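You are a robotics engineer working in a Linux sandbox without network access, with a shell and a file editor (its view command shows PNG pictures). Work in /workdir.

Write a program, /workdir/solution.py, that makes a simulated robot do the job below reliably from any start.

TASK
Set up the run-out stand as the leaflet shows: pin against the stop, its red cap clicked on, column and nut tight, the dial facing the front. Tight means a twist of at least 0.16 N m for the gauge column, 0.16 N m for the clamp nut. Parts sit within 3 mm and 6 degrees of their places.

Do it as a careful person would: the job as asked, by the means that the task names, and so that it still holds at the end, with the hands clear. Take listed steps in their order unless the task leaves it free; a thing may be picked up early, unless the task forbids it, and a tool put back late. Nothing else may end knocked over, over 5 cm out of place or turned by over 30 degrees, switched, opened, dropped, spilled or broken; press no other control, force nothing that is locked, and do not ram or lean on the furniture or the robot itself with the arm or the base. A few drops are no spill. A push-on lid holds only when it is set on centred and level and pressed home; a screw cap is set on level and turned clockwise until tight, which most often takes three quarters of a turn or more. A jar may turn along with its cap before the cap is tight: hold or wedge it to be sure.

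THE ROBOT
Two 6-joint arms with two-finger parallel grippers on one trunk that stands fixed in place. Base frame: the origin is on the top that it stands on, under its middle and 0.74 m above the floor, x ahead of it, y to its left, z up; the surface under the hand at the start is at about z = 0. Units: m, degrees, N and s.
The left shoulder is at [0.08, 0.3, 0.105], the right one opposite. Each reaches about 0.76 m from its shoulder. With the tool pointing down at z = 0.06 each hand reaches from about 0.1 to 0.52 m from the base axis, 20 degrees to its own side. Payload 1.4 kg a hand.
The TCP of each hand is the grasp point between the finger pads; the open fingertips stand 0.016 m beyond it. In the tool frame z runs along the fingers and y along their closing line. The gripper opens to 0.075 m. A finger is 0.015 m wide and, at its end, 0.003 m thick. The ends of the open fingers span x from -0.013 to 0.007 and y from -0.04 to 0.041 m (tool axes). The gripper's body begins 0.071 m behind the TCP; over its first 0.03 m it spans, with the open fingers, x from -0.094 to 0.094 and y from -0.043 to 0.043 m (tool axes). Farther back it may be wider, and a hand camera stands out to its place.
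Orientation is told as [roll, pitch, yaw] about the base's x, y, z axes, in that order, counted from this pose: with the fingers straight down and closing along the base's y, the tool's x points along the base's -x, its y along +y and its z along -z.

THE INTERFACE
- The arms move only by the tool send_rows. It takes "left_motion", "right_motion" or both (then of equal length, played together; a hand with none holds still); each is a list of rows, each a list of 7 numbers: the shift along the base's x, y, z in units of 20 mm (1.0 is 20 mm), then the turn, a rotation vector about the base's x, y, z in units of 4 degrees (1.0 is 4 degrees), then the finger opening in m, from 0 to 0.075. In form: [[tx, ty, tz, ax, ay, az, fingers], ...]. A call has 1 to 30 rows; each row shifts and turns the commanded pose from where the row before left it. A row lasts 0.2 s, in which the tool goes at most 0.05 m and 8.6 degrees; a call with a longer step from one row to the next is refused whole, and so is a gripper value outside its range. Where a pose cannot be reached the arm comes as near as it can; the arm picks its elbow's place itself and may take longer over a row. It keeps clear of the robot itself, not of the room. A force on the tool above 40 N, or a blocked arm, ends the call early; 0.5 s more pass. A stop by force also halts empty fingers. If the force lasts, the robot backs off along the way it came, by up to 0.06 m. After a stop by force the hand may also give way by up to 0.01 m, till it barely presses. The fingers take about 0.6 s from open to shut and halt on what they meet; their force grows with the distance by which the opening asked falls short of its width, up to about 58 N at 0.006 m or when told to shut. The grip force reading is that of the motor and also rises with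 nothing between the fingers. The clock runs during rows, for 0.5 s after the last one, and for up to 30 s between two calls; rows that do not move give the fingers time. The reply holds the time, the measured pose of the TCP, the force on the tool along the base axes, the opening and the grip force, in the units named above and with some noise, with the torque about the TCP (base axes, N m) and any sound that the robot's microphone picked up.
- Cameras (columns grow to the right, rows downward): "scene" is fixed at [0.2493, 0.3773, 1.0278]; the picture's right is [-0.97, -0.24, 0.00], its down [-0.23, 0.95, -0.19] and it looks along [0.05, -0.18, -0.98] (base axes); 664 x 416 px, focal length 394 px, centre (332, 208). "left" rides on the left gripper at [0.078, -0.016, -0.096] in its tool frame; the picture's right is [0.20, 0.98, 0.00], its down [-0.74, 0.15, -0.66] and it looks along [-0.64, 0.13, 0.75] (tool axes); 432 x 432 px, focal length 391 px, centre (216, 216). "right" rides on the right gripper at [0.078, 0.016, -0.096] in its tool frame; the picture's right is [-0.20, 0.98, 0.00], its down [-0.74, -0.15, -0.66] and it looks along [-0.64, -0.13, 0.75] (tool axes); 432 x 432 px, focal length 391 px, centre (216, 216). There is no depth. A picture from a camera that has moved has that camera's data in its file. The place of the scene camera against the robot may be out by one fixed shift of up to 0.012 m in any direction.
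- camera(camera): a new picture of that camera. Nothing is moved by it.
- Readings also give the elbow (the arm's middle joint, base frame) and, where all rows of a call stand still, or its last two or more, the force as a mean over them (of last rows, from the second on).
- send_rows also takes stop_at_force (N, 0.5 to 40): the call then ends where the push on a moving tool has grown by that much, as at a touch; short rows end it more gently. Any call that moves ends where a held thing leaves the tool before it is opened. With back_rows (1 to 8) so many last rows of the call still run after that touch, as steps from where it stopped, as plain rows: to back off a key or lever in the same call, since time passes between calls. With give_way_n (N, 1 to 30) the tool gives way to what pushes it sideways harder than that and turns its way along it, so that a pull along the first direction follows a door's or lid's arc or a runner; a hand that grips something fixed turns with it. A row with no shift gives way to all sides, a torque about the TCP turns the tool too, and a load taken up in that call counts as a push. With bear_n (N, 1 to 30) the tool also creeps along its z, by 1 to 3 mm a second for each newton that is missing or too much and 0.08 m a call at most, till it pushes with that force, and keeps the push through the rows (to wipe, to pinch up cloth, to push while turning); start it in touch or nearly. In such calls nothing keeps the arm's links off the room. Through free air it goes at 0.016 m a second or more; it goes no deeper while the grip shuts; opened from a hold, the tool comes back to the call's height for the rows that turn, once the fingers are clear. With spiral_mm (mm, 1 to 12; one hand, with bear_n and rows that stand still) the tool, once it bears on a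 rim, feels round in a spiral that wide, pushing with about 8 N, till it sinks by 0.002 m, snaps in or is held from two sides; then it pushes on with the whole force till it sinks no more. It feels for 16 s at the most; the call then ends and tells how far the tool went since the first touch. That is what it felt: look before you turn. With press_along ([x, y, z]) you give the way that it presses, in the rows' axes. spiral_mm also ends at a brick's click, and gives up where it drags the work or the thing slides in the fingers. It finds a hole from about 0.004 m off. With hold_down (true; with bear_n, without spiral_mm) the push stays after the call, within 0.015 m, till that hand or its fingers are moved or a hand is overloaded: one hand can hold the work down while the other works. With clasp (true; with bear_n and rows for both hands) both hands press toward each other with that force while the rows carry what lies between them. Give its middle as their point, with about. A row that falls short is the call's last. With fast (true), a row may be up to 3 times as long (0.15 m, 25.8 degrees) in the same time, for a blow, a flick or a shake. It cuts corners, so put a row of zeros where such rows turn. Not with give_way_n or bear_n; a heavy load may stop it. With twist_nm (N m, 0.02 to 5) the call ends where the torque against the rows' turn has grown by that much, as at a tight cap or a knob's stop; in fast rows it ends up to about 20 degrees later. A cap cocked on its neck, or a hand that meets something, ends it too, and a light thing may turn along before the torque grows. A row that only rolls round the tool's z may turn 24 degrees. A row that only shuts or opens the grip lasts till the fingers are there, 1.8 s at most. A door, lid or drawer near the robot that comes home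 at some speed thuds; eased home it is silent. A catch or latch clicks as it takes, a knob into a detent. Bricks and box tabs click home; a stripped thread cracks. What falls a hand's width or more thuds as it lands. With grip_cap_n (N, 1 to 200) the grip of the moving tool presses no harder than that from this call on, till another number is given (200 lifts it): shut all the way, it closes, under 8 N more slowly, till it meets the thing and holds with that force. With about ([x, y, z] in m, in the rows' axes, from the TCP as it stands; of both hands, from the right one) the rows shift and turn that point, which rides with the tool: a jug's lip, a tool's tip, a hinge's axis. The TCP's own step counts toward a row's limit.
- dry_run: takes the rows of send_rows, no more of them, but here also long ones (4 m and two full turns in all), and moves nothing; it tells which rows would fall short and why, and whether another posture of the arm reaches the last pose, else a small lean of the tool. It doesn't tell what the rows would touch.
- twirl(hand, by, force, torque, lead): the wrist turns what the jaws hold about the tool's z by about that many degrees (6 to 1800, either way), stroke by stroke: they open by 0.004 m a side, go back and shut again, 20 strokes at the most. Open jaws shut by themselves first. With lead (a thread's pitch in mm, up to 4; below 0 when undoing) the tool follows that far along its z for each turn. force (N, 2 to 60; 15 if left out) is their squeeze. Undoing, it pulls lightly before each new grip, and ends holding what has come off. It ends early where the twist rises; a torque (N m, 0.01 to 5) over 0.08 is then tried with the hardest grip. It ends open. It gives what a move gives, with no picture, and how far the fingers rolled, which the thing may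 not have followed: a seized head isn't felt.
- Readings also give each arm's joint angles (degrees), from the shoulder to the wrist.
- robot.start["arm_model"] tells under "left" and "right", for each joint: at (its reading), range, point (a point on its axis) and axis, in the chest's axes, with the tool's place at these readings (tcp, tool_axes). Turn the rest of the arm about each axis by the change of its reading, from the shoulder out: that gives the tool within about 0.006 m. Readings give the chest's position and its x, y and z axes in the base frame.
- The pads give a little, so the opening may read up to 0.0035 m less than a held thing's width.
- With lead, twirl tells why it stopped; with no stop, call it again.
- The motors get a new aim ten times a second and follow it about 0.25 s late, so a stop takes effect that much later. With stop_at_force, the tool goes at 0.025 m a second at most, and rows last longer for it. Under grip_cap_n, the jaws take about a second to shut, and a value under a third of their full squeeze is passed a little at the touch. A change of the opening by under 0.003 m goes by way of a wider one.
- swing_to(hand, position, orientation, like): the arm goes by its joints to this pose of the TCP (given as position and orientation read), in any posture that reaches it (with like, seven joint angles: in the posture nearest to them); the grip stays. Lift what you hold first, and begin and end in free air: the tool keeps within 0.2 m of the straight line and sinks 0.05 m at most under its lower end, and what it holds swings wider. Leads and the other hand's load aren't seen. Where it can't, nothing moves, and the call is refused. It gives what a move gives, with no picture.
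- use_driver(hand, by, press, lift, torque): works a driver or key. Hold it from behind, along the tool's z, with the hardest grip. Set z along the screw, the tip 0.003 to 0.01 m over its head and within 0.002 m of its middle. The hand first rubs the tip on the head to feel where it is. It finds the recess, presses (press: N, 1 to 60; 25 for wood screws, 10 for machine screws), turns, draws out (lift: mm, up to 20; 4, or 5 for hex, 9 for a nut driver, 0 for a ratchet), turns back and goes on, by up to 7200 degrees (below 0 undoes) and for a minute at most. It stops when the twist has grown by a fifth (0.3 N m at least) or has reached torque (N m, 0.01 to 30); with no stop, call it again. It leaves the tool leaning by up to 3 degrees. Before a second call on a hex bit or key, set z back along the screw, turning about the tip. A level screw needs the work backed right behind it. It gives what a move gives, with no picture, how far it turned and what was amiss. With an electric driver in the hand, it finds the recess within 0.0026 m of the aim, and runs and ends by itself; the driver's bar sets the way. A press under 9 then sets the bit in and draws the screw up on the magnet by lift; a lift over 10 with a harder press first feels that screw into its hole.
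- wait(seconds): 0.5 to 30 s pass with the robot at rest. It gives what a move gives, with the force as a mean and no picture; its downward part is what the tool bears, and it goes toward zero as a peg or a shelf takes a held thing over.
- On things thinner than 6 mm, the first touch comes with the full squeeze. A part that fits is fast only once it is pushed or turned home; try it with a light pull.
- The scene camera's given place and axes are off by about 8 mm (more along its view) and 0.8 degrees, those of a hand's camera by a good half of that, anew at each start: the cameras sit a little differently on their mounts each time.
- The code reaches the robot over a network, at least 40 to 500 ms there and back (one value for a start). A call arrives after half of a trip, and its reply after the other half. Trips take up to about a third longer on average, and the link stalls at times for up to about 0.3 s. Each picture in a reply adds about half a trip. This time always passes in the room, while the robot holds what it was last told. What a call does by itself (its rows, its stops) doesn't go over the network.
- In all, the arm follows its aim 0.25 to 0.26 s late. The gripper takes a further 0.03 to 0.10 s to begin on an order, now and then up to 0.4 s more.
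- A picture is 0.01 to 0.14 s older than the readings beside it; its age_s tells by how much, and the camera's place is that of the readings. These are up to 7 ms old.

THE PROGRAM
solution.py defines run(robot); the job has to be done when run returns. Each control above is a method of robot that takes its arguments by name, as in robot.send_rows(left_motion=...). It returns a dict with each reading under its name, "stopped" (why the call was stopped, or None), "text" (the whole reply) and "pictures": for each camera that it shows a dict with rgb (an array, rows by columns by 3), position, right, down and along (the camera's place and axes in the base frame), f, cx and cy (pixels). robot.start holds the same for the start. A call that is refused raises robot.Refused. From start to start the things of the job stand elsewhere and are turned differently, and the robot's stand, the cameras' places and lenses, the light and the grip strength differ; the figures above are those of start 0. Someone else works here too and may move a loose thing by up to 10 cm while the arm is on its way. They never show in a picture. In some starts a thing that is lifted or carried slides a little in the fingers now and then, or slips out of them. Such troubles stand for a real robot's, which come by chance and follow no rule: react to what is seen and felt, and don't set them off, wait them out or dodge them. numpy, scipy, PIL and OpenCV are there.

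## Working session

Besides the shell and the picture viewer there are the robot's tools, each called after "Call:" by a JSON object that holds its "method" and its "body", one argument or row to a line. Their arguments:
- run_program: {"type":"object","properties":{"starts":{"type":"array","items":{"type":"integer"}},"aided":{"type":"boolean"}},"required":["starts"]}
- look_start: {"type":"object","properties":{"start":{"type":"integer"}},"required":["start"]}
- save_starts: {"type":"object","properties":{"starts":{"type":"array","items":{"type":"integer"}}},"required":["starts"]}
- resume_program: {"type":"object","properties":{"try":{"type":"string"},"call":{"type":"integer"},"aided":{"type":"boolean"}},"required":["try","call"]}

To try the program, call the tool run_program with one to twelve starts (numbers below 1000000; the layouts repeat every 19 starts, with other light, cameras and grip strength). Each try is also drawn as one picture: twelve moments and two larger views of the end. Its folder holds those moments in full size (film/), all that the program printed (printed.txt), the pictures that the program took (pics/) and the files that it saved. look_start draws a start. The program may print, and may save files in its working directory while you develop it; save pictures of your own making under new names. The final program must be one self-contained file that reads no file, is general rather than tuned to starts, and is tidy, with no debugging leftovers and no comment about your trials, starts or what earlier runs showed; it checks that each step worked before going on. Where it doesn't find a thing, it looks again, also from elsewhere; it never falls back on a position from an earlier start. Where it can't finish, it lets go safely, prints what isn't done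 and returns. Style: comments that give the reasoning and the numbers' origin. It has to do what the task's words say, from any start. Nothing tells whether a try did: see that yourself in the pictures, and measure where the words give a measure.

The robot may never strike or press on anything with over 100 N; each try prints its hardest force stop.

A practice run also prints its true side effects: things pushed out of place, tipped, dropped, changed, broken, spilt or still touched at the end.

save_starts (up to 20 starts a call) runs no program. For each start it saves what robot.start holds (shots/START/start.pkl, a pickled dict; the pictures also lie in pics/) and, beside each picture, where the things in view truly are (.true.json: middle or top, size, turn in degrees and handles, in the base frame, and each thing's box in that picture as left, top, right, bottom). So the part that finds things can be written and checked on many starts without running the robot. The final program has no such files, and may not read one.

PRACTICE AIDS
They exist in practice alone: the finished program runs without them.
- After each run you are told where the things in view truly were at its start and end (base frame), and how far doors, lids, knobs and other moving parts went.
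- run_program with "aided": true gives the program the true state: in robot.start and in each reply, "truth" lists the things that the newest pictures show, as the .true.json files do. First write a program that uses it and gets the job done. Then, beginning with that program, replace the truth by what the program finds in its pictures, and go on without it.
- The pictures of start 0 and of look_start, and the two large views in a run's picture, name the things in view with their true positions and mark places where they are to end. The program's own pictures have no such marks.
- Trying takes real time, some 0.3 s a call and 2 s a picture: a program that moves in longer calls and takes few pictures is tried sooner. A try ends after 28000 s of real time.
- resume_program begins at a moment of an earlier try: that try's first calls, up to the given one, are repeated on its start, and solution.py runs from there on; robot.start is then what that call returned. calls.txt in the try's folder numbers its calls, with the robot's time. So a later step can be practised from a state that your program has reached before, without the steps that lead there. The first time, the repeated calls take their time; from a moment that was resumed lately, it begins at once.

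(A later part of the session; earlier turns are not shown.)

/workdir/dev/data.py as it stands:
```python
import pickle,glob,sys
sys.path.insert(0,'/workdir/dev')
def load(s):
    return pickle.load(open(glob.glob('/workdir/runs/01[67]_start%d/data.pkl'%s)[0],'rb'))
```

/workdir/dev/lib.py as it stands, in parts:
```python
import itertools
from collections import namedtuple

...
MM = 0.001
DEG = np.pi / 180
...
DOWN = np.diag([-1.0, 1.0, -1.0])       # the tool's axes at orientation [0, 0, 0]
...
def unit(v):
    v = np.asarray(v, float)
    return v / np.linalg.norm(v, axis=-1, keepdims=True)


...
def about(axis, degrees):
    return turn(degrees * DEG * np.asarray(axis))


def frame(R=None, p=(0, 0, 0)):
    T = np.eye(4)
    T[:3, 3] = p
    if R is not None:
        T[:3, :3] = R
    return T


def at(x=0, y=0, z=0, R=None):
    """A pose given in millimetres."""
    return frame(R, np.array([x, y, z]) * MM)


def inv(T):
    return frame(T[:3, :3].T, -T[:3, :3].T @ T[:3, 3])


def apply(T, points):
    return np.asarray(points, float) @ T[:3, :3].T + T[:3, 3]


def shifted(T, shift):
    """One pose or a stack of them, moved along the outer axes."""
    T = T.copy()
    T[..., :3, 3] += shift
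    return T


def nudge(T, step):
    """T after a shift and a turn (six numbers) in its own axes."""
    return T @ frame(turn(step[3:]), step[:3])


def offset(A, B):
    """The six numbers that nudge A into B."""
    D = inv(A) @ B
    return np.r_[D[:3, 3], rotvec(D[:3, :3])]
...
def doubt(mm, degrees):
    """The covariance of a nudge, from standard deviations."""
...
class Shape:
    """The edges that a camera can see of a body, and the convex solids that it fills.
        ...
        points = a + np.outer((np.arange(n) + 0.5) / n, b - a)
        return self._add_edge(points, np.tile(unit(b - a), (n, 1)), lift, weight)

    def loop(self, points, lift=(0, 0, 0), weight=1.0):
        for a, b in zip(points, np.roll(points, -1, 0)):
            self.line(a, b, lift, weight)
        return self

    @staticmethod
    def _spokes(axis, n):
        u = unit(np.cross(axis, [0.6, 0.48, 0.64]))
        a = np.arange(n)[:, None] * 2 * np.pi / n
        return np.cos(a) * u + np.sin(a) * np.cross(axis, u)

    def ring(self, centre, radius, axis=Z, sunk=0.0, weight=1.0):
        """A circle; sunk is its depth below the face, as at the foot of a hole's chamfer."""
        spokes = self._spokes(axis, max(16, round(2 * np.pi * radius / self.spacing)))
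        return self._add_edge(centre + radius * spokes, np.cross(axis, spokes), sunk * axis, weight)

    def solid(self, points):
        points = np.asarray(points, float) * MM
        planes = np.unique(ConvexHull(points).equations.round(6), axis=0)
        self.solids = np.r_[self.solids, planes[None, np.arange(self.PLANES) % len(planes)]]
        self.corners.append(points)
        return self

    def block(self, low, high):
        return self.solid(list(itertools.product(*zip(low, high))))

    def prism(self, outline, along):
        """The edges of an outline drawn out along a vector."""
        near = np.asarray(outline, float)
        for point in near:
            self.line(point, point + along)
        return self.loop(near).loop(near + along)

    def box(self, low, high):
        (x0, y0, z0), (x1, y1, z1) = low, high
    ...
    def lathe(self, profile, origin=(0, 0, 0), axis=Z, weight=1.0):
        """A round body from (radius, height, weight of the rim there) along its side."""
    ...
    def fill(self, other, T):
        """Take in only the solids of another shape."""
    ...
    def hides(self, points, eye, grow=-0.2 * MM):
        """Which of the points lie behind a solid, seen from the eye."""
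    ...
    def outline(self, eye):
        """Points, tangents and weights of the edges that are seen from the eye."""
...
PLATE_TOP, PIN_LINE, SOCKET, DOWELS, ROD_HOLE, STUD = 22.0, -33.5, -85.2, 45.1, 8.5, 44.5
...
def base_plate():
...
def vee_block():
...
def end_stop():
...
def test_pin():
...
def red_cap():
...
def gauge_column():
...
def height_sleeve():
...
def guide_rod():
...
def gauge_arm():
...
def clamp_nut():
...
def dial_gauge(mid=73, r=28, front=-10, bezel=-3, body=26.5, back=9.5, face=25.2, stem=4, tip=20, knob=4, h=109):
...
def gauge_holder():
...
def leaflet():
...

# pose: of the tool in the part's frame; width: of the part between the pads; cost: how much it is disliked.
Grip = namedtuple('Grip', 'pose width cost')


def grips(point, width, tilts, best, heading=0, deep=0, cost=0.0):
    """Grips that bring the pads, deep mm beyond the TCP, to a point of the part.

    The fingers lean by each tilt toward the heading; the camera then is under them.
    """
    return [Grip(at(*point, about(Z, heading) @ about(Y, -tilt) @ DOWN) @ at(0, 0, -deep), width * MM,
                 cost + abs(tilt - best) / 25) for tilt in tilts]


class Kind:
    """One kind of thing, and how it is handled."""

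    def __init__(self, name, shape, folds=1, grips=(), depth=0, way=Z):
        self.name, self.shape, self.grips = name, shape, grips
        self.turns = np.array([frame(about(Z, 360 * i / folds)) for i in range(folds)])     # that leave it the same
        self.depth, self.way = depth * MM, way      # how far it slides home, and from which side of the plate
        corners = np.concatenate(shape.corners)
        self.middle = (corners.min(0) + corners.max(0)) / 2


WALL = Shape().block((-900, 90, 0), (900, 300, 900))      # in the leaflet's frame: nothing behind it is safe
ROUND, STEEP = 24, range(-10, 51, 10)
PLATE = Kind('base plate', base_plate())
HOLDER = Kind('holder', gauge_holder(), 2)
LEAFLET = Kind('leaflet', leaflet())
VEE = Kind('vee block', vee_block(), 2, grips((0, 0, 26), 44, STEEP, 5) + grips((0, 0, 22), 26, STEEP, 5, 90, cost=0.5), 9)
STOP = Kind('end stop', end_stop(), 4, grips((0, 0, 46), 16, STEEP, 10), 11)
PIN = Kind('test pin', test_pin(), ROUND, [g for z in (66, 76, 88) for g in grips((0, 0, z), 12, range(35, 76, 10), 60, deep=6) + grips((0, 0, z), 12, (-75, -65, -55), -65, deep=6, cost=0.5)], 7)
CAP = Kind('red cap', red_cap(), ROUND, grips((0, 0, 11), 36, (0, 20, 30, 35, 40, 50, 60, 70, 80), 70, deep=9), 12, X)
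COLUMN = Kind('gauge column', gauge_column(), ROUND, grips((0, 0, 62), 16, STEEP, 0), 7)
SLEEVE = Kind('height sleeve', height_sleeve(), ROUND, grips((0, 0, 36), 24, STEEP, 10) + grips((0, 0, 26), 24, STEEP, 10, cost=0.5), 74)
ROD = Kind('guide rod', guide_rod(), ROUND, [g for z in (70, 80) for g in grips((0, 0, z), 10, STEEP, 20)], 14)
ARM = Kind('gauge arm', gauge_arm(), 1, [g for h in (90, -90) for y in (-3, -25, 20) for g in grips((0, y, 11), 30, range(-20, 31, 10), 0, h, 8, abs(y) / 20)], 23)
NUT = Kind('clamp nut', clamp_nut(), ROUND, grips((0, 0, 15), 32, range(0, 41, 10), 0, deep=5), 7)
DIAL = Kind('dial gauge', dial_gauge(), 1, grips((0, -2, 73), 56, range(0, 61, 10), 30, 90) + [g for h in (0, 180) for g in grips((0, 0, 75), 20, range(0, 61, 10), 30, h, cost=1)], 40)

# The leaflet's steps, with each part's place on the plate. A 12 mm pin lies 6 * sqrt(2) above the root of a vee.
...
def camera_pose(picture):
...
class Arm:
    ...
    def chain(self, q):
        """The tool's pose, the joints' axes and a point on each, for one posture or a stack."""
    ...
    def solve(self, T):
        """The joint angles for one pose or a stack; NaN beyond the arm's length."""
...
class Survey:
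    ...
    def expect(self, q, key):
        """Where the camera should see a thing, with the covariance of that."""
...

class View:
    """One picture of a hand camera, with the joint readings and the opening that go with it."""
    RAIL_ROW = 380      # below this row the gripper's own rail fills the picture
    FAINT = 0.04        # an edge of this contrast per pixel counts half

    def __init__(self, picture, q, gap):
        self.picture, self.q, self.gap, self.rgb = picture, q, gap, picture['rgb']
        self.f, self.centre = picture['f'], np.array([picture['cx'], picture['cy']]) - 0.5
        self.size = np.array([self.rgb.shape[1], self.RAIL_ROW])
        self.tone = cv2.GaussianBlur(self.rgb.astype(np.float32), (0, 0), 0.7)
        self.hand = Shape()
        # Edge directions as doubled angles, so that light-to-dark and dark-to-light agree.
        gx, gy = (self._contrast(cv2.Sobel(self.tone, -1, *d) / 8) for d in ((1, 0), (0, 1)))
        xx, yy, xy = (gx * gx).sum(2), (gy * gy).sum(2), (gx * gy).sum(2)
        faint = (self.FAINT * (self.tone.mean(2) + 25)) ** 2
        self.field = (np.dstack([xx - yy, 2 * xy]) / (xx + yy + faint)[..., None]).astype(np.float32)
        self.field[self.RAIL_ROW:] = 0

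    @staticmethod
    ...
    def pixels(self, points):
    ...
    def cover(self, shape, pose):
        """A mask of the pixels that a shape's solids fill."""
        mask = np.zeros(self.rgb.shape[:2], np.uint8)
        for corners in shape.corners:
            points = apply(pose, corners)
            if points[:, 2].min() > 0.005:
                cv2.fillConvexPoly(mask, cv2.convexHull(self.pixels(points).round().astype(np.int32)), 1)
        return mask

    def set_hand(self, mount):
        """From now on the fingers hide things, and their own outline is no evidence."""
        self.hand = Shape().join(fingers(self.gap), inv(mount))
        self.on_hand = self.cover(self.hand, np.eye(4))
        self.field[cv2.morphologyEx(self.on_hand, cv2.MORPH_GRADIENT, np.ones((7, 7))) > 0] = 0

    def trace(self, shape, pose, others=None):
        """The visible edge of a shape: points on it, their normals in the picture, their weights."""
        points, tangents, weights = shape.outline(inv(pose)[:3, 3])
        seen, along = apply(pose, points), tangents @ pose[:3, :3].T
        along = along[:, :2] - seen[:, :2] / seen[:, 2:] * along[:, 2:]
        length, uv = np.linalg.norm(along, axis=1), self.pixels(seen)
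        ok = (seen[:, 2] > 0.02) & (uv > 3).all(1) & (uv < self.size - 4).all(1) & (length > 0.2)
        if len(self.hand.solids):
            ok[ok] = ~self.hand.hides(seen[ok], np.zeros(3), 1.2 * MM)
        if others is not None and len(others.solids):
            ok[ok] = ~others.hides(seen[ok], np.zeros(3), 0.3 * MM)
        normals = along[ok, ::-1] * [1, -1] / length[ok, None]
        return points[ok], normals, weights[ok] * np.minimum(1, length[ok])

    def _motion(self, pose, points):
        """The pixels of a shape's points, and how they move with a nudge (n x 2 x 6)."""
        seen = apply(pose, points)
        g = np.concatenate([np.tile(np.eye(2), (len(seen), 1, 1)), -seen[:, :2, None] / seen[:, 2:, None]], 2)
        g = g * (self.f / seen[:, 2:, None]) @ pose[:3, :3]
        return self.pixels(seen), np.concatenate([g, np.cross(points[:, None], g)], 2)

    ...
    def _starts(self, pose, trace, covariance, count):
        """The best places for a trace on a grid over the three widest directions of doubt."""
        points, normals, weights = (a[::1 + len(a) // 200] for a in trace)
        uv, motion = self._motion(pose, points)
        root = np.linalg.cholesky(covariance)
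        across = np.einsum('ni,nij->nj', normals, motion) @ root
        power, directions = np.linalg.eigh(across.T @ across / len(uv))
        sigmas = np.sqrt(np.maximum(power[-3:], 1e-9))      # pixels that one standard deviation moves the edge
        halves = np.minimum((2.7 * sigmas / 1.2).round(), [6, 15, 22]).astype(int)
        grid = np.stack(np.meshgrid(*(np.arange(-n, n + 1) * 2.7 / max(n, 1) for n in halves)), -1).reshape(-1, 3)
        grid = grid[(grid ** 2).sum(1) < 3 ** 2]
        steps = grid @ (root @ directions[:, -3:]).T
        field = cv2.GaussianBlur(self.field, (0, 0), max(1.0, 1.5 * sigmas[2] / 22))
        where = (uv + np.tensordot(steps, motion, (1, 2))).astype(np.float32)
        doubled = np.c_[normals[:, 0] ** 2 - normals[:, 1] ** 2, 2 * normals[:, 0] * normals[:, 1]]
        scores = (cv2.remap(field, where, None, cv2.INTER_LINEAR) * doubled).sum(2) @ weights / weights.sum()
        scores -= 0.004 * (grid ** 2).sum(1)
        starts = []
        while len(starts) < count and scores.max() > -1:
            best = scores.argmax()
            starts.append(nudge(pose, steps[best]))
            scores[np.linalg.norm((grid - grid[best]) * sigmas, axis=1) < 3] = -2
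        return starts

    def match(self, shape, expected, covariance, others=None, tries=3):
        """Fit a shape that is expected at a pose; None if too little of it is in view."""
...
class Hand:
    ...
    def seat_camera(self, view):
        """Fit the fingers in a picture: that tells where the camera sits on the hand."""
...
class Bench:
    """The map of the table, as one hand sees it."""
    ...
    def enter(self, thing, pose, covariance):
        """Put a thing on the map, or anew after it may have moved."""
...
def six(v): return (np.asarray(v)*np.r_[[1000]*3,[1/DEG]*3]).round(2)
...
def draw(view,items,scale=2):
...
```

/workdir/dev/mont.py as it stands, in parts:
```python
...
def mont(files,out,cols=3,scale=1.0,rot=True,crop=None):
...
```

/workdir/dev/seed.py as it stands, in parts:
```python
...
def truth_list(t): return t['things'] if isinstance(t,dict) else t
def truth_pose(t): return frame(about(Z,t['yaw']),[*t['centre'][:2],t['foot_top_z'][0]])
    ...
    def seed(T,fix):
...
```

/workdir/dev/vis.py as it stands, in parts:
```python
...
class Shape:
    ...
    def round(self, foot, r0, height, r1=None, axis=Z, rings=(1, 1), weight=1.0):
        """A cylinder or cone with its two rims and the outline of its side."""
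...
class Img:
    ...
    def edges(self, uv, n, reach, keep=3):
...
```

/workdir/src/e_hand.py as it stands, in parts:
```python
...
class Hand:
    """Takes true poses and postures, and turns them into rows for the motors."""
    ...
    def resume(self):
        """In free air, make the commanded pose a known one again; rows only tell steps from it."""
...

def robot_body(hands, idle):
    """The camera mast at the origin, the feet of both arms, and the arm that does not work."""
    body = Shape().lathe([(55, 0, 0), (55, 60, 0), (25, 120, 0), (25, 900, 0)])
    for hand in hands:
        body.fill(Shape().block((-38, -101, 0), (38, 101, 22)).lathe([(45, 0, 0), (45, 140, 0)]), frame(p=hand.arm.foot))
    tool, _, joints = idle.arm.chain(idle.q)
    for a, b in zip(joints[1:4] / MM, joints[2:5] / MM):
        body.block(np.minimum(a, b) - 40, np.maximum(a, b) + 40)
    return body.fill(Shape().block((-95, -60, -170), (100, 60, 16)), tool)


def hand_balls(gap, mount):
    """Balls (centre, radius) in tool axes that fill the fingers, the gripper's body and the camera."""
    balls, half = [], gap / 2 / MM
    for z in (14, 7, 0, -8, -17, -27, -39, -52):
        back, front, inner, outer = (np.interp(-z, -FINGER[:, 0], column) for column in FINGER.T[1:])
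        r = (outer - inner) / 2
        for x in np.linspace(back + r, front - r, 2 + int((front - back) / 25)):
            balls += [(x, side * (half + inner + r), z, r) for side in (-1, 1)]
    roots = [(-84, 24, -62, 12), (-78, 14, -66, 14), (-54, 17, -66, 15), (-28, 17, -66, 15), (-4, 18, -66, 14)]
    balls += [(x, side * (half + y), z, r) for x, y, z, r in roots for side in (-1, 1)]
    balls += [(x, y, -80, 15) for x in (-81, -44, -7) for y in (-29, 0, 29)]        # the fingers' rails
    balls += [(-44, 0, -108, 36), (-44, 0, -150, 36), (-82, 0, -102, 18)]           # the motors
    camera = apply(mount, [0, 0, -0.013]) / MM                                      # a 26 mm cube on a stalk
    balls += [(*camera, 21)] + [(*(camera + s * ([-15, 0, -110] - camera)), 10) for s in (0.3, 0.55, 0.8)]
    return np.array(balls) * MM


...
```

View /tmp/a.png

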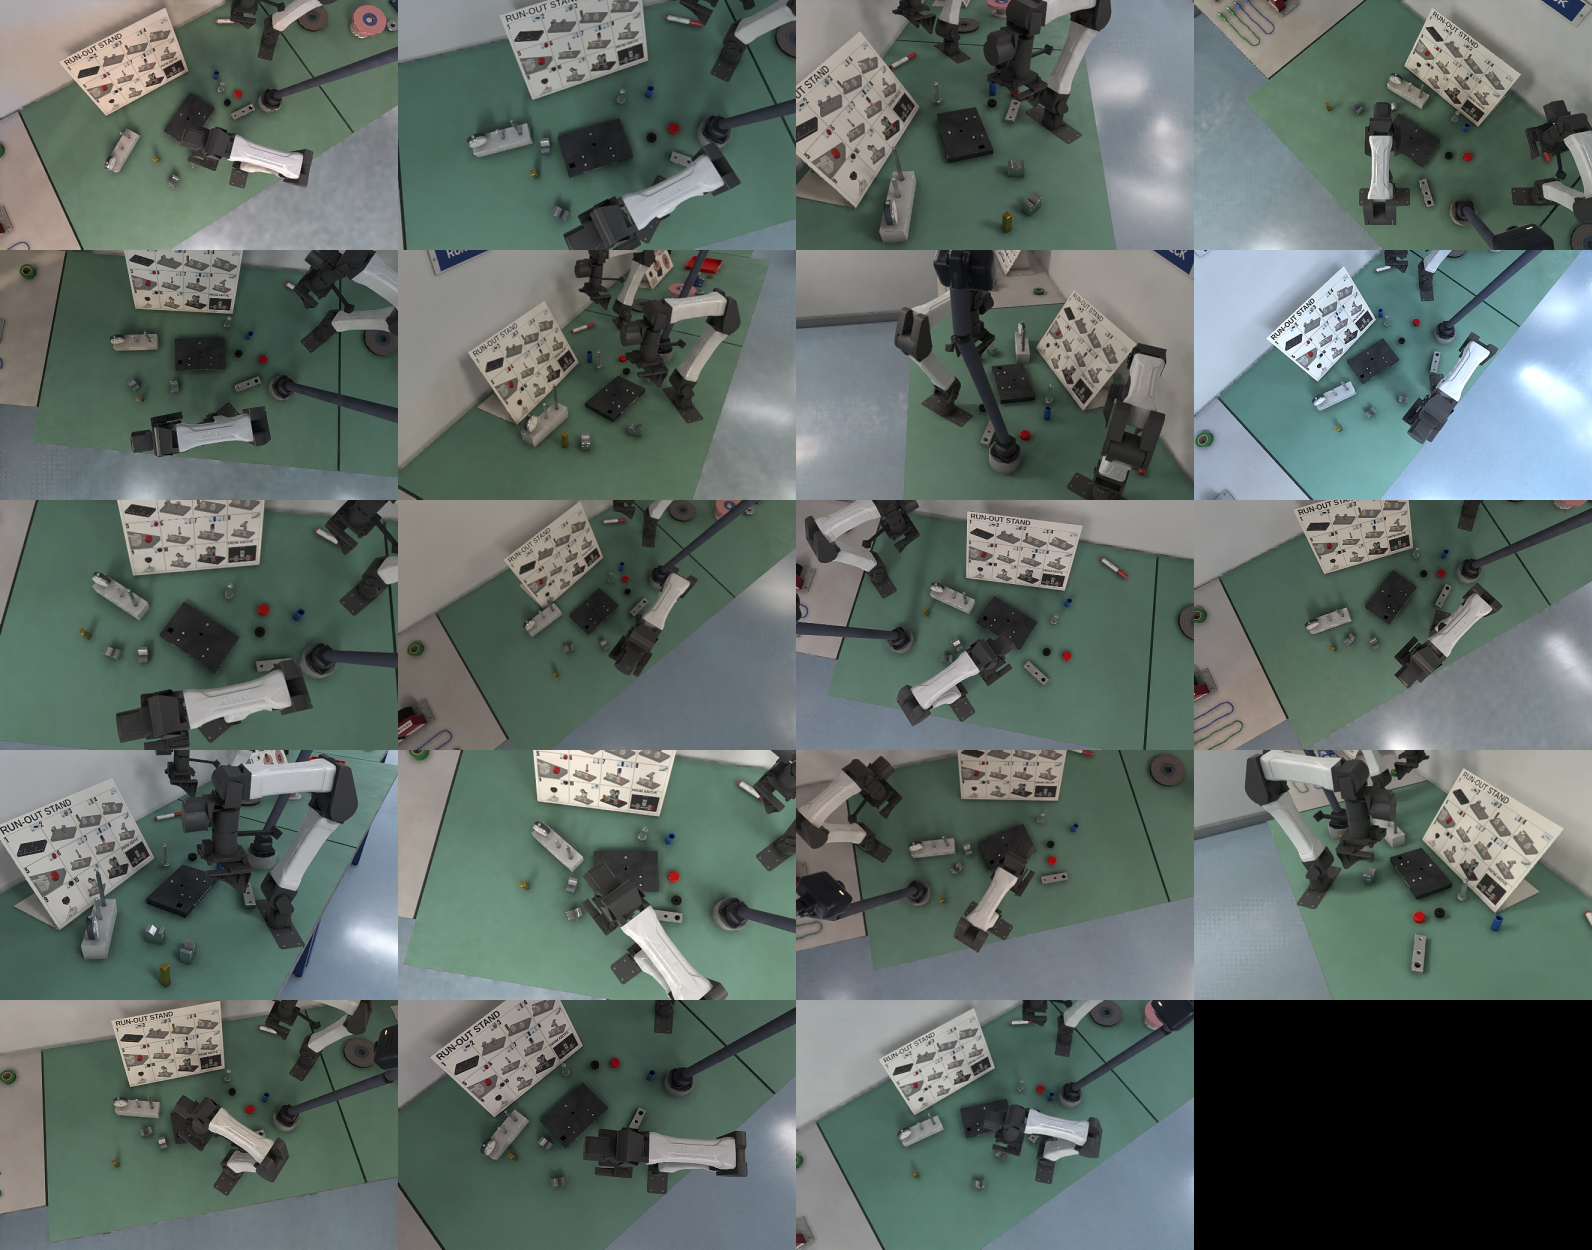

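```bash
cd /workdir
python - <<'E'
import re
p='/workdir/src/b_parts.py';s=open(p).read()
a=s.index("# pose: of the tool in the part's frame");
s=s[:a]+'''# pose: of the tool in the part's frame; width: of the part between the pads; cost: how much it is disliked.
Grip = namedtuple('Grip', 'pose width cost')
MAT, RED, BLUE, BRASS, GREY = range(5)      # grey stands for white and black too
STEEP, ANY = range(-10, 51, 10), range(-170, 181, 10)


def grips(point, width, tilts, best=None, heading=0, deep=0, cost=0.0):
    """Grips that bring the pads, deep mm beyond the TCP, to a point of the part.

    The fingers lean by each tilt toward the heading; the camera then is under them.
    Those with no best tilt are makeshifts, for a part that has fallen over or is hard to get at.
    """
    return [Grip(at(*point, about(Z, heading) @ about(Y, -tilt) @ DOWN) @ at(0, 0, -deep), width * MM,
                 cost + (2.5 if best is None else abs(tilt - best) / 25)) for tilt in tilts]


class Kind:
    """One kind of thing, and how it is handled."""

    def __init__(self, name, shape, folds=1, flips=False, colour=GREY, falls=(), grips=(), depth=0, way=Z):
        self.name, self.shape, self.colour, self.grips = name, shape, colour, grips
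        self.depth, self.way = depth * MM, way      # how far it slides home, and from which side of the plate
        points = np.concatenate([*shape.corners, shape.edges[:, :3]])
        self.middle = (points.min(0) + points.max(0)) / 2
        self.radius = np.linalg.norm(points - self.middle, axis=1).max()
        centred = frame(p=self.middle)
        self.turns = np.array([frame(about(Z, 360 * i / folds)) for i in range(folds)])     # that leave it the same
        if flips:
            self.turns = np.r_[self.turns, centred @ frame(about(X, 180)) @ inv(centred) @ self.turns]
        # How it can lie on the table, with its middle over the origin, and after how many degrees that looks the same.
        self.stances = []
        for R in [np.eye(3), *falls]:
            place = -R @ self.middle * [1, 1, 0] - (points @ R[2]).min() * Z * bool(self.stances)
            self.stances.append((frame(R, place), 360 / (self.turns[:, :3, :3] @ R[2] @ R[2] > 0.999).sum()))


WALL = Shape().block((-900, 90, 0), (900, 300, 900))      # in the leaflet's frame: nothing behind it is safe
ROUND = 24
LYING, ON_EDGE, OVER = about(Y, 90), about(X, 90), about(Y, 180)
PLATE = Kind('base plate', base_plate())
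HOLDER = Kind('holder', gauge_holder(), 2)
LEAFLET = Kind('leaflet', leaflet())
VEE = Kind('vee block', vee_block(), 2, falls=[LYING, ON_EDGE, OVER], depth=9,
           grips=grips((0, 0, 26), 44, STEEP, 5) + grips((0, 0, 22), 26, STEEP, 5, 90, cost=0.5)
           + grips((0, 0, 22), 44, ANY, deep=6) + grips((0, 0, 20), 26, ANY, heading=90, deep=5))
STOP = Kind('end stop', end_stop(), 4, True, BRASS, [LYING], depth=11,
            grips=grips((0, 0, 46), 16, STEEP, 10) + grips((0, 0, 42), 16, ANY, deep=10))
PIN = Kind('test pin', test_pin(), ROUND, falls=[LYING], depth=7,
           grips=[grip for z in (66, 76, 88) for grip in grips((0, 0, z), 12, range(35, 76, 10), 60, deep=6)
                  + grips((0, 0, z), 12, (-75, -65, -55), -65, deep=6, cost=0.5)] + grips((0, 0, 76), 12, ANY, deep=9))
CAP = Kind('red cap', red_cap(), ROUND, colour=RED, falls=[OVER, LYING], depth=12, way=X,
           grips=grips((0, 0, 11), 36, (0, 20, 30, 35, 40, 50, 60, 70, 80), 70, deep=9)
           + grips((0, 0, 11), 36, range(-80, 0, 10), deep=9)
           + grips((0, 0, 6), 36, range(90, 271, 10), deep=9))
COLUMN = Kind('gauge column', gauge_column(), ROUND, falls=[about(Y, 94.2)], depth=7,
              grips=grips((0, 0, 62), 16, STEEP, 0) + grips((0, 0, 45), 16, ANY, deep=7))
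SLEEVE = Kind('height sleeve', height_sleeve(), ROUND, True, BLUE, [LYING], depth=74,
              grips=grips((0, 0, 36), 24, STEEP, 10) + grips((0, 0, 26), 24, STEEP, 10, cost=0.5)
              + grips((0, 0, 32), 24, ANY, deep=6))
ROD = Kind('guide rod', guide_rod(), ROUND, True, falls=[LYING], depth=11,
           grips=grips((0, 0, 70), 10, STEEP, 20) + grips((0, 0, 80), 10, STEEP, 20) + grips((0, 0, 66), 10, ANY, deep=10))
ARM = Kind('gauge arm', gauge_arm(), falls=[LYING, LYING.T], depth=23,
           grips=[grip for heading in (90, -90) for y in (-3, -25, 20)
                  for grip in grips((0, y, 11), 30, range(-30, 41, 10), 0, heading, 8, abs(y) / 20)])
NUT = Kind('clamp nut', clamp_nut(), ROUND, falls=[OVER, LYING], depth=7,
           grips=grips((0, 0, 15), 32, range(0, 41, 10), 0, deep=5) + grips((0, 0, 14), 32, ANY, deep=9))
DIAL = Kind('dial gauge', dial_gauge(), falls=[ON_EDGE, ON_EDGE.T], depth=40,
            grips=grips((0, -2, 73), 56, range(0, 61, 10), 30, 90) + grips((0, 0, 75), 20, range(0, 61, 10), 30, cost=1)
            + grips((0, 0, 75), 20, range(0, 61, 10), 30, 180, cost=1) + grips((0, -2, 73), 56, ANY, heading=90, deep=7))

# The leaflet's steps, with each part's place on the plate. A 12 mm pin lies 6 * sqrt(2) above the root of a vee.
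SEAT = 22.6     # the plate's true top; its edge, which is what shows, is chamfered
PIN_HEIGHT = SEAT + 28 + 8.5
STEPS = [(VEE, at(-DOWELS, PIN_LINE, SEAT)),
         (VEE, at(DOWELS, PIN_LINE, SEAT)),
         (STOP, at(SOCKET, PIN_LINE, SEAT - 11.6)),
         (PIN, at(SOCKET + 8, PIN_LINE, PIN_HEIGHT, LYING)),
         (CAP, at(SOCKET + 8 + 138, PIN_LINE, PIN_HEIGHT, LYING)),
         (COLUMN, at(0, STUD, SEAT)),
         (SLEEVE, at(0, STUD, SEAT + 16.4)),
         (ROD, at(0, ROD_HOLE, SEAT - 11.6)),
         (ARM, at(0, STUD - 38, SEAT + 67)),
         (NUT, at(0, STUD, SEAT + 83)),
         (DIAL, at(0, PIN_LINE, PIN_HEIGHT + 6.4))]
'''
open(p,'w').write(s)

p='/workdir/src/d_view.py';s=open(p).read()
s=s.replace('''    """One picture of a hand camera, with the joint readings and the opening that go with it."""
    RAIL_ROW = 380      # below this row the gripper's own rail fills the picture''','''    """One picture; that of a hand camera comes with the joint readings and the opening."""
    RAIL_ROW = 380      # below this row the gripper's own rail fills a hand camera's picture''')
s=s.replace("def __init__(self, picture, q, gap):","def __init__(self, picture, q=None, gap=None):")
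s=s.replace("self.size = np.array([self.rgb.shape[1], self.RAIL_ROW])","self.size = np.array([self.rgb.shape[1], self.rgb.shape[0] if q is None else self.RAIL_ROW])")
s=s.replace("        self.hand = Shape()\n","        self.hand, self.blind = Shape(), np.zeros(self.rgb.shape[:2], np.uint8)\n")
s=s.replace("        self.field[self.RAIL_ROW:] = 0\n","        self.field[self.size[1]:], self.blind[self.size[1]:] = 0, 1\n")
s=s.replace('''        self.on_hand = self.cover(self.hand, np.eye(4))
        self.field[cv2.morphologyEx(self.on_hand, cv2.MORPH_GRADIENT, np.ones((7, 7))) > 0] = 0
''','''        mask = self.cover(self.hand, np.eye(4))
        self.field[cv2.morphologyEx(mask, cv2.MORPH_GRADIENT, np.ones((7, 7))) > 0] = 0
        self.blind |= mask

    @functools.cached_property
    def colours(self):
        """Each pixel's colour, by ratios that hold in any light; the 8 keeps the grain of dark pixels out."""
        r, g, b = self.tone.transpose(2, 0, 1) + 8
        return np.select([r > 1.7 * g, (b > 1.25 * g) & (b > 1.6 * r), (np.minimum(r, g) > 1.5 * b) & (r > 0.85 * g),
                          g - np.maximum(r, (r + b) / 2) > 0.04 * (r + g + b)], [RED, BLUE, BRASS, MAT], GREY)
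''')
s=s.replace('''            points = apply(pose, corners)
            if points[:, 2].min() > 0.005:
''','''            points = apply(pose, corners)
            near, far = points[points[:, 2] < 0.02], points[points[:, 2] >= 0.02]
            if len(far):        # what reaches behind the camera is cut off just before it
                share = (0.02 - near[:, None, 2:]) / (far[:, 2:] - near[:, None, 2:])
                points = np.r_[far, (near[:, None] + share * (far - near[:, None])).reshape(-1, 3)]
''')
s=s.replace('''        where = (uv + np.tensordot(steps, motion, (1, 2))).astype(np.float32)
        doubled = np.c_[normals[:, 0] ** 2 - normals[:, 1] ** 2, 2 * normals[:, 0] * normals[:, 1]]
        scores = (cv2.remap(field, where, None, cv2.INTER_LINEAR) * doubled).sum(2) @ weights / weights.sum()
        scores -= 0.004 * (grid ** 2).sum(1)
''','''        scores = agreement(field, uv + np.tensordot(steps, motion, (1, 2)), normals, weights) - 0.004 * (grid ** 2).sum(1)
''')
s=s.replace('''class View:
''','''def sample(image, pixels):
    return cv2.remap(image, pixels.astype(np.float32), None, cv2.INTER_LINEAR)


def agreement(field, pixels, normals, weights):
    """How well a field of edge directions fits an outline, for each row of places of its points."""
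    doubled = np.c_[normals[:, 0] ** 2 - normals[:, 1] ** 2, 2 * normals[:, 0] * normals[:, 1]]
    return sample(field, pixels).reshape(len(pixels), -1) @ (doubled * weights[:, None]).ravel() / weights.sum()


class View:
''')
open(p,'w').write(s)
p='/workdir/src/a_geometry.py';s=open(p).read()
s=s.replace("import itertools\n","import functools\nimport itertools\n",1);open(p,'w').write(s)
p='/workdir/src/e_hand.py';s=open(p).read()
a=s.index("def robot_body");b=s.index("def hand_balls")
s=s[:a]+'''def robot_body(hands, resting):
    """The camera mast at the origin, the feet of both arms, and the arms that do not move."""
    body = Shape().lathe([(55, 0, 0), (55, 60, 0), (25, 120, 0), (25, 900, 0)])
    for hand in hands:
        body.fill(Shape().block((-38, -101, 0), (38, 101, 22)).lathe([(45, 0, 0), (45, 140, 0)]), frame(p=hand.arm.foot))
    for hand in resting:
        tool, _, joints = hand.arm.chain(hand.q)
        for a, b in zip(joints[1:4] / MM, joints[2:5] / MM):
            body.lathe([(50, -45, 0), (50, np.linalg.norm(b - a) + 45, 0)], a, unit(b - a))
        body.fill(Shape().block((-100, -65, -170), (100, 65, -50)).block((-65, -60, -50), (10, 60, 16)), tool)
    return body


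'''+s[b:]
open(p,'w').write(s)
E
cat > src/g_finder.py <<'E'


# ---------------------------------------------------------------- finding things

def guesses(view, eye, kind, stances, floor, known, wanted, count=5):
    """Rough poses of a thing that lies on a level floor, where a picture shows something not yet known.

    wanted tells for points whether the thing's middle may be there. Gives (score, pose, how rough in metres).
    """
    free = cv2.dilate(view.cover(known, inv(eye)) | view.blind, np.ones((7, 7))) == 0
    paint = (free & (view.colours == kind.colour)).astype(np.float32)
    rows, columns = np.nonzero(cv2.blur(paint, (9, 9)) > 0.3)
    if not len(rows):
        return []
    height = floor + np.mean([apply(stance, kind.middle)[2] for stance, _ in stances])
    rays = view.rays(np.c_[columns, rows]) @ eye[:3, :3].T
    spots = eye[:3, 3] + rays * ((eye[2, 3] - height) / np.maximum(-rays[:, 2:], 1e-3))
    spots = spots[wanted(spots)]
    found = []
    while len(spots) > 8:       # patch by patch, as the outline changes with the side from which it is seen
        patch = np.linalg.norm(spots - spots[0], axis=1) < 2 * kind.radius + 0.03
        seeds, spots = spots[patch], spots[~patch]
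        if len(seeds) > 8:
            found += _search_patch(view, eye, kind, stances, floor, seeds, view.field * free[..., None], paint)
    best = []
    for guess in sorted(found, key=lambda guess: -guess[0]):
        if len(best) < count and not any(alike(kind, guess[1], other[1], 3 * guess[2]) for other in best):
            best.append(guess)
    return best


def _search_patch(view, eye, kind, stances, floor, seeds, field, paint):
    """The best place near the seeds for each stance and heading, by the picture's edges and colour."""
    to_camera, centre = inv(eye), seeds.mean(0) * [1, 1, 0] + floor * Z
    pixel = apply(to_camera, centre)[2] / view.f
    step = max(1.8 * pixel, kind.radius / 16)
    field, paint = (cv2.GaussianBlur(image, (0, 0), 0.75 * step / pixel) for image in (field, paint))
    # Steel shows its colour only in places, so the middle may lie some way from any seed.
    reach = round(0.6 * kind.radius / step)
    cells = ((seeds - centre)[:, :2] / step).round().astype(int)
    corner = cells.min(0) - reach
    grid = np.zeros(cells.max(0) - corner + reach + 1, np.uint8)
    grid[tuple((cells - corner).T)] = 1
    cells = np.argwhere(cv2.dilate(grid, cv2.getStructuringElement(cv2.MORPH_ELLIPSE, (2 * reach + 1,) * 2))) + corner
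    shifts = np.c_[cells * step, np.zeros(len(cells))]
    seen_shifts = (shifts @ eye[:3, :3]).astype(np.float32)[:, None]
    found = []
    for stance, period in stances:
        across = np.linalg.norm(apply(stance, kind.shape.edges[:, :3])[:, :2], axis=1).max()
        for heading in np.arange(0, period, 1.5 * step / across / DEG) if period > 360 / ROUND else [0]:
            pose = frame(about(Z, heading), centre) @ stance
            points, normals, weights = (a[::1 + len(a) // 90] for a in view.silhouette(kind.shape, to_camera @ pose))
            edge = apply(to_camera @ pose, points).astype(np.float32)
            inside = (0.6 * edge[::6] + 0.4 * apply(to_camera @ pose, kind.middle)).astype(np.float32)
            scores = agreement(field, view.pixels(edge + seen_shifts), normals, weights)
            scores += 0.1 * sample(paint, view.pixels(inside + seen_shifts)).mean(1)
            found.append((scores.max(), shifted(pose, shifts[scores.argmax()]), step))
    return found


def alike(kind, A, B, within):
    """Whether two poses of a thing put all its points in the same places, but for its symmetry."""
    D = inv(A) @ B @ kind.turns
    shift = np.linalg.norm(D[:, :3, :3] @ kind.middle + D[:, :3, 3] - kind.middle, axis=1)
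    swing = np.sqrt(np.maximum(0, 3 - np.trace(D[:, :3, :3], axis1=1, axis2=2))) - 0.13 * (len(kind.turns) >= ROUND)
    return (shift + kind.radius * np.maximum(swing, 0)).min() < within
E
python - <<'E'
p='/workdir/src/d_view.py';s=open(p).read()
a=s.index("    def trace(self");b=s.index("    def _motion")
s=s[:a]+'''    @staticmethod
    def silhouette(shape, pose):
        """The edges of a shape that face the camera: points on them, their normals in the picture, their weights."""
        points, tangents, weights = shape.outline(inv(pose)[:3, 3])
        seen, along = apply(pose, points), tangents @ pose[:3, :3].T
        along = along[:, :2] - seen[:, :2] / seen[:, 2:] * along[:, 2:]
        length = np.linalg.norm(along, axis=1)
        ok = (seen[:, 2] > 0.02) & (length > 0.2)
        return points[ok], along[ok, ::-1] * [1, -1] / length[ok, None], weights[ok] * np.minimum(1, length[ok])

    def trace(self, shape, pose, others=None):
        """The part of a silhouette that is in the picture and not hidden."""
        whole = self.silhouette(shape, pose)
        seen = apply(pose, whole[0])
        uv = self.pixels(seen)
        ok = (uv > 3).all(1) & (uv < self.size - 4).all(1)
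        for screen, margin in (self.hand, 1.2 * MM), (others, 0.3 * MM):
            if screen is not None and len(screen.solids):
                ok[ok] = ~screen.hides(seen[ok], np.zeros(3), margin)
        return tuple(a[ok] for a in whole)

'''+s[b:]
s=s.replace("self.f, self.centre = picture['f'], np.array([picture['cx'], picture['cy']]) - 0.5","self.f, self.centre = float(picture['f']), np.array([picture['cx'], picture['cy']], np.float32) - 0.5")
open(p,'w').write(s)
E
python dev/build.py --lib
cat > dev/t17.py <<'E'
from data import *
import os;os.chdir('/tmp')
from lib import *
exec(open('/workdir/dev/seed.py').read())
from mont import mont
import time
class R: pass
ims=[]
for s in map(int,sys.argv[1:]) if sys.argv[1:] else range(19):
    D=load(s);r=R();r.start=D['start'];hands=[Hand(r,x) for x in('left','right')]
    sc=[v for v in D['views'] if v['tag']=='scene'][0]
    for h,q in zip(hands,sc['q']): h.q=q
    v=View(sc['pic']);eye=camera_pose(sc['pic']);known=robot_body(hands,hands)
    T=truth_list(r.start['truth'])+truth_list(sc['truth']);items=[];out=[]
    for kind,name,far in((LEAFLET,'leaflet',.8),(PLATE,'stand base',.5)):
        t=time.time();tp=truth_pose([x for x in T if x['name']==name][0])
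        G=guesses(v,eye,kind,kind.stances,0,known,lambda P:(np.min([np.linalg.norm(P-h.arm.foot,axis=1) for h in hands],0)<far)&(P[:,0]>0))
        t=time.time()-t;M=[]
        for sc_,pose,step in G:
            m=v.match(kind.shape,inv(eye)@pose,doubt([step/MM,step/MM,8],[.8,.8,3]),Shape().fill(known,inv(eye)),1)
            if m: M.append((m.score*m.length/(m.length+60),sc_,m))
        M.sort(key=lambda x:-x[0]);m=M[0][2]
        print(s,name,'%.1fs'%t,six(offset(tp,eye@m.pose)).round(),[(round(a,2),round(b,2),int(c.length)) for a,b,c in [(float(a),float(b),c) for a,b,c in M]])
        known.fill(kind.shape,eye@m.pose);items.append((kind.shape,m.pose))
    im=draw(v,items,1);im[v.cover(robot_body(hands,hands),inv(eye))>0,2]=160;ims.append(im)
mont(ims,'/tmp/a.png',4,0.6,False)
E
cd dev; python t17.py
```

```text
0 leaflet 2.1s [-13.  18.   5.  -0.   2.   3.] [(0.62, 0.28, 229), (0.58, 0.39, 229), (0.52, 0.35, 201), (0.41, 0.27, 202), (0.38, 0.28, 203)]
0 stand base 3.7s [-7. 16.  1.  1. -1. -1.] [(0.55, 0.28, 360), (0.54, 0.22, 362), (0.38, 0.22, 377), (0.36, 0.28, 364), (0.27, 0.23, 297)]
1 leaflet 1.9s [ 7. -8. 10.  2. -0.  0.] [(0.61, 0.28, 177), (0.54, 0.21, 179), (0.51, 0.32, 197), (0.46, 0.24, 219), (0.33, 0.22, 204)]
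1 stand base 2.8s [  7. -13.  16.   2.   0.  -0.] [(0.7, 0.23, 400), (0.69, 0.33, 367), (0.69, 0.23, 367), (0.4, 0.31, 366), (0.39, 0.24, 366)]
2 leaflet 3.4s [ 5.  1. -0. -1. -2.  1.] [(0.57, 0.25, 201), (0.38, 0.19, 214), (0.37, 0.19, 212), (0.28, 0.18, 226), (0.22, 0.17, 229)]
2 stand base 5.1s [ 2. -4. -1. -0. -0.  1.] [(0.72, 0.35, 338), (0.72, 0.29, 337), (0.72, 0.26, 337), (0.48, 0.27, 336), (0.48, 0.34, 336)]
3 leaflet 3.3s [13.  2.  8. -1.  1.  2.] [(0.68, 0.37, 268), (0.67, 0.27, 268), (0.59, 0.38, 227), (0.58, 0.31, 227), (0.52, 0.26, 265)]
3 stand base 4.5s [ 20. -15.  16.   2.   0.   0.] [(0.61, 0.25, 239), (0.41, 0.23, 358), (0.33, 0.21, 327), (0.33, 0.26, 328), (0.17, 0.21, 316)]
4 leaflet 2.8s [ 1. -2.  8. -1.  0.  0.] [(0.7, 0.33, 149), (0.69, 0.25, 149), (0.52, 0.32, 202), (0.47, 0.28, 202), (0.35, 0.24, 159)]
4 stand base 4.6s [ 1. -4. 10.  2. -1. -0.] [(0.74, 0.26, 367), (0.74, 0.36, 367), (0.74, 0.25, 367), (0.45, 0.35, 367), (0.45, 0.27, 367)]
5 leaflet 3.8s [ 30. -14.   2.  -1.   0.   0.] [(0.47, 0.32, 267), (0.44, 0.19, 264), (0.41, 0.2, 270), (0.4, 0.26, 246), (0.34, 0.22, 246)]
5 stand base 5.1s [ 28. -18.  14.   0.  -0.  -0.] [(0.72, 0.26, 281), (0.72, 0.25, 281), (0.72, 0.33, 281), (0.45, 0.31, 284), (0.45, 0.28, 286)]
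6 leaflet 3.4s [ -4. -18.  16.  -3.  -0.   1.] [(0.71, 0.29, 210), (0.38, 0.21, 210), (0.38, 0.2, 210), (0.3, 0.21, 170), (0.22, 0.2, 228)]
6 stand base 4.3s [-18. -11.   2.   0.   1.   2.] [(0.64, 0.18, 201), (0.46, 0.18, 214), (0.41, 0.17, 223), (0.15, 0.17, 347), (0.15, 0.17, 349)]
7 leaflet 2.6s [ 2.  5. -1. -3.  0. -1.] [(0.78, 0.28, 236), (0.74, 0.41, 277), (0.59, 0.37, 232), (0.53, 0.25, 273), (0.46, 0.27, 202)]
7 stand base 5.1s [-1.  4. -2.  1.  0. -0.] [(0.78, 0.4, 397), (0.78, 0.27, 397), (0.51, 0.39, 396), (0.51, 0.28, 396), (0.51, 0.26, 396)]
8 leaflet 2.3s [-4. 13.  2. -1.  0.  0.] [(0.68, 0.28, 140), (0.52, 0.2, 141), (0.45, 0.3, 186), (0.31, 0.22, 170), (0.31, 0.23, 206)]
8 stand base 4.1s [-11.   9.  -5.   2.   0.   0.] [(0.72, 0.32, 399), (0.72, 0.23, 399), (0.44, 0.22, 398), (0.44, 0.31, 398), (0.44, 0.22, 398)]
9 leaflet 2.6s [21. 17. 24.  1. -1. -0.] [(0.59, 0.4, 273), (0.57, 0.27, 272), (0.55, 0.37, 233), (0.53, 0.27, 238), (0.47, 0.26, 280)]
9 stand base 4.3s [18.  1. 19.  1. -0. -0.] [(0.72, 0.29, 394), (0.72, 0.4, 394), (0.46, 0.4, 394), (0.46, 0.27, 394), (0.46, 0.27, 394)]
10 leaflet 2.5s [-11.  -1.  14.  -1.   1.   1.] [(0.61, 0.34, 224), (0.59, 0.27, 222), (0.54, 0.37, 198), (0.46, 0.27, 197), (0.42, 0.26, 198)]
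10 stand base 4.7s [ -5. -13.   7.   1.   1.   0.] [(0.7, 0.29, 373), (0.7, 0.23, 374), (0.42, 0.31, 374), (0.42, 0.22, 376), (0.22, 0.22, 259)]
11 leaflet 2.5s [ 2. 19.  4. -0.  0.  0.] [(0.7, 0.32, 171), (0.54, 0.26, 216), (0.54, 0.34, 198), (0.45, 0.27, 197), (0.33, 0.25, 197)]
11 stand base 3.9s [12. 12.  5.  1. -1.  0.] [(0.78, 0.38, 399), (0.78, 0.28, 399), (0.5, 0.26, 399), (0.5, 0.38, 399), (0.5, 0.26, 399)]
12 leaflet 3.5s [-8. 19. -6. -2. -0. -0.] [(0.57, 0.2, 256), (0.52, 0.29, 254), (0.37, 0.24, 258), (0.34, 0.19, 258), (0.32, 0.18, 263)]
12 stand base 6.2s [-12.  14.  -3.  -0.   1.   0.] [(0.75, 0.34, 321), (0.75, 0.27, 320), (0.49, 0.33, 319), (0.49, 0.28, 320), (0.32, 0.25, 309)]
13 leaflet 2.5s [ 1. 13. 13. -1. -0.  0.] [(0.67, 0.24, 132), (0.67, 0.19, 131), (0.56, 0.2, 142), (0.56, 0.26, 141), (0.19, 0.18, 208)]
13 stand base 4.6s [-201.  129.    2.    1.   -0.  -43.] [(0.35, 0.23, 396), (0.34, 0.18, 396), (0.33, 0.18, 241), (0.3, 0.2, 397), (0.26, 0.18, 198)]
14 leaflet 3.0s [ 6. 12.  8. -1. -0.  1.] [(0.67, 0.24, 136), (0.67, 0.3, 136), (0.53, 0.36, 201), (0.53, 0.25, 201), (0.44, 0.22, 193)]
14 stand base 5.6s [15.  6.  6.  0. -0.  1.] [(0.53, 0.2, 265), (0.33, 0.22, 300), (0.29, 0.23, 400), (0.25, 0.22, 400), (0.11, 0.2, 350)]
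15 leaflet 3.1s [-12.   0.  -1.  -2.   1.   0.] [(0.6, 0.2, 276), (0.6, 0.3, 276), (0.58, 0.2, 276), (0.52, 0.2, 277), (0.35, 0.23, 252)]
15 stand base 4.5s [-7. -5.  6.  0.  0. -0.] [(0.74, 0.39, 348), (0.73, 0.29, 348), (0.73, 0.25, 348), (0.48, 0.37, 350), (0.48, 0.29, 349)]
16 leaflet 2.8s [-1. 29.  5. -2.  1.  2.] [(0.61, 0.37, 225), (0.61, 0.29, 226), (0.59, 0.37, 206), (0.55, 0.29, 207), (0.45, 0.26, 205)]
16 stand base 3.4s [-242.  173.  -22.    2.   -2.  -15.] [(0.34, 0.24, 395), (0.32, 0.21, 396), (0.27, 0.22, 396), (0.26, 0.21, 248), (0.25, 0.2, 394)]
17 leaflet 2.0s [12.  9. 17. -0.  1.  1.] [(0.62, 0.24, 184), (0.59, 0.32, 185), (0.51, 0.31, 187), (0.47, 0.26, 186), (0.41, 0.22, 200)]
17 stand base 3.1s [14.  3.  5.  2. -0.  0.] [(0.73, 0.31, 400), (0.73, 0.24, 400), (0.45, 0.22, 399), (0.45, 0.31, 399), (0.45, 0.21, 399)]
18 leaflet 2.3s [ 6. -1. 16.  0.  0.  2.] [(0.62, 0.33, 270), (0.62, 0.37, 227), (0.53, 0.37, 200), (0.51, 0.26, 226), (0.5, 0.27, 228)]
18 stand base 3.3s [12. -5.  5.  1.  1.  1.] [(0.7, 0.23, 284), (0.68, 0.27, 253), (0.46, 0.25, 228), (0.46, 0.22, 234), (0.33, 0.22, 379)]
```

```bash
cd /workdir; cat > dev/t18.py <<'E'
from data import *
import os;os.chdir('/tmp')
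from lib import *
exec(open('/workdir/dev/seed.py').read())
import time
class R: pass
def views(D,h,tag):
    out=[]
    for v in D['views']:
        if v['tag']==tag:
            q=h.arm.solve(camera_pose(v['pic'])@inv(h.nominal));w=View(v['pic'],q,v['gap']);out.append(w)
    return out
rng=np.random.default_rng(0)
for s in map(int,sys.argv[1:]) if sys.argv[1:] else range(19):
    D=load(s);r=R();r.start=D['start'];hands=[Hand(r,x) for x in('left','right')]
    TB=truth_pose([x for x in truth_list(r.start['truth']) if x['name']=='stand base'][0])
    h,idle=hands if TB[1,3]>0 else hands[::-1]
    seat=[h.seat_camera(v) for v in views(D,h,'fingers')]
    b=Bench(h,robot_body(hands,[idle]));b.enter(b.plate,nudge(TB,np.r_[rng.normal(0,.012,2),0,0,0,rng.normal(0,.02)]),doubt([20,20,0.5],[0.2,0.2,3]))
    out=[];t=time.time()
    for v in views(D,h,'sweep'):
        v.set_hand(h.survey.mount);e,c=h.survey.expect(v.q,b.plate.key);n=v.trace(PLATE.shape,e)[2].sum()
        if n>120:
            m=v.match(PLATE.shape,e,c,None,4);out.append((int(n),round(float(m.score),2)))
    print(s,seat,six(offset(h.nominal,h.survey.mount)).round(1),out,'%.1f'%(time.time()-t))
E
cd dev; python t18.py
```

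```text
0 [True, True, True] [-0.1 -3.8  4.1 -0.4  0.6  0.4] [(200, 0.93), (308, 0.92), (297, 0.91), (138, 0.9)] 1.2
1 [True, True, True] [ 2.   3.8  3.6 -0.2  0.5 -0.2] [(226, 0.71), (296, 0.58), (331, 0.6), (203, 0.82)] 1.6
2 [True, True, True] [ 0.4  3.6 -3.5 -0.1 -0.2  0.1] [(173, 0.91), (287, 0.9), (280, 0.89), (132, 0.87)] 1.2
3 [True, True, True] [ 1.4 -0.5 -3.6  0.  -0.2 -0.2] [(171, 0.83), (248, 0.85), (289, 0.82), (257, 0.82), (164, 0.8)] 1.6
4 [True, True, True] [ 1.7  0.8 -3.6 -0.2  0.1 -1. ] [(241, 0.82), (233, 0.54), (255, 0.52), (155, 0.85)] 1.5
5 [True, True, True] [ 6.2  4.3 -3.3  0.1 -0.3 -0.4] [(123, 0.93), (235, 0.89), (299, 0.84), (329, 0.83), (199, 0.8)] 1.2
6 [True, True, True] [-0.9 -0.  -0.6 -0.  -0.1 -0.3] [(223, 0.89), (305, 0.89), (309, 0.86), (164, 0.82)] 0.9
7 [True, True, True] [-2.5 -2.1 -4.   0.1  0.1  0.7] [(187, 0.91), (307, 0.9), (237, 0.7), (154, 0.84)] 1.1
8 [True, True, True] [ 1.2 -4.4 -7.8 -0.5 -0.   0.4] [(154, 0.68), (250, 0.8), (346, 0.81), (331, 0.62), (192, 0.83)] 1.4
9 [True, True, True] [-0.3 -8.   4.3 -0.2 -0.3  0.2] [(143, 0.88), (246, 0.89), (299, 0.87), (274, 0.77), (190, 0.55)] 1.4
10 [True, True, True] [ 1.3 -1.3 -6.1 -0.3  0.2 -0.4] [(133, 0.84), (247, 0.89), (240, 0.92)] 0.8
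11 [True, True, True] [-4.4  2.7 -8.4  0.  -0.   0.3] [(123, 0.92), (249, 0.93), (313, 0.92), (310, 0.91), (163, 0.9)] 1.5
12 [True, True, True] [ 3.  -5.1 -7.5 -0.2 -0.   0.1] [(230, 0.91), (291, 0.76), (307, 0.56), (162, 0.64)] 1.2
13 [True, True, True] [-2.8  0.  -2.4  0.2 -0.2 -0.3] [(121, 0.85), (266, 0.81), (317, 0.87), (304, 0.87), (181, 0.85)] 1.2
14 [True, True, True] [-0.1 -1.2  1.4 -0.1  0.5  0.1] [(172, 0.86), (268, 0.85), (298, 0.83), (210, 0.67)] 1.1
15 [True, True, True] [ 4.2  4.7 -2.8 -0.2 -0.1 -0. ] [(256, 0.87), (234, 0.9), (141, 0.77)] 1.0
16 [True, True, True] [-0.5 -3.6 -5.6 -0.1 -0.4  0.3] [(147, 0.92), (256, 0.92), (327, 0.91), (318, 0.89), (224, 0.84), (123, 0.73)] 1.7
17 [True, True, True] [ 2.3 -0.8  4.   0.   0.1  0.1] [(183, 0.91), (275, 0.92), (265, 0.9), (137, 0.89)] 1.5
18 [True, True, True] [-1.6 -3.1  0.1 -0.4  0.5 -0.3] [(214, 0.9), (298, 0.89), (252, 0.9), (159, 0.92)] 1.6
```

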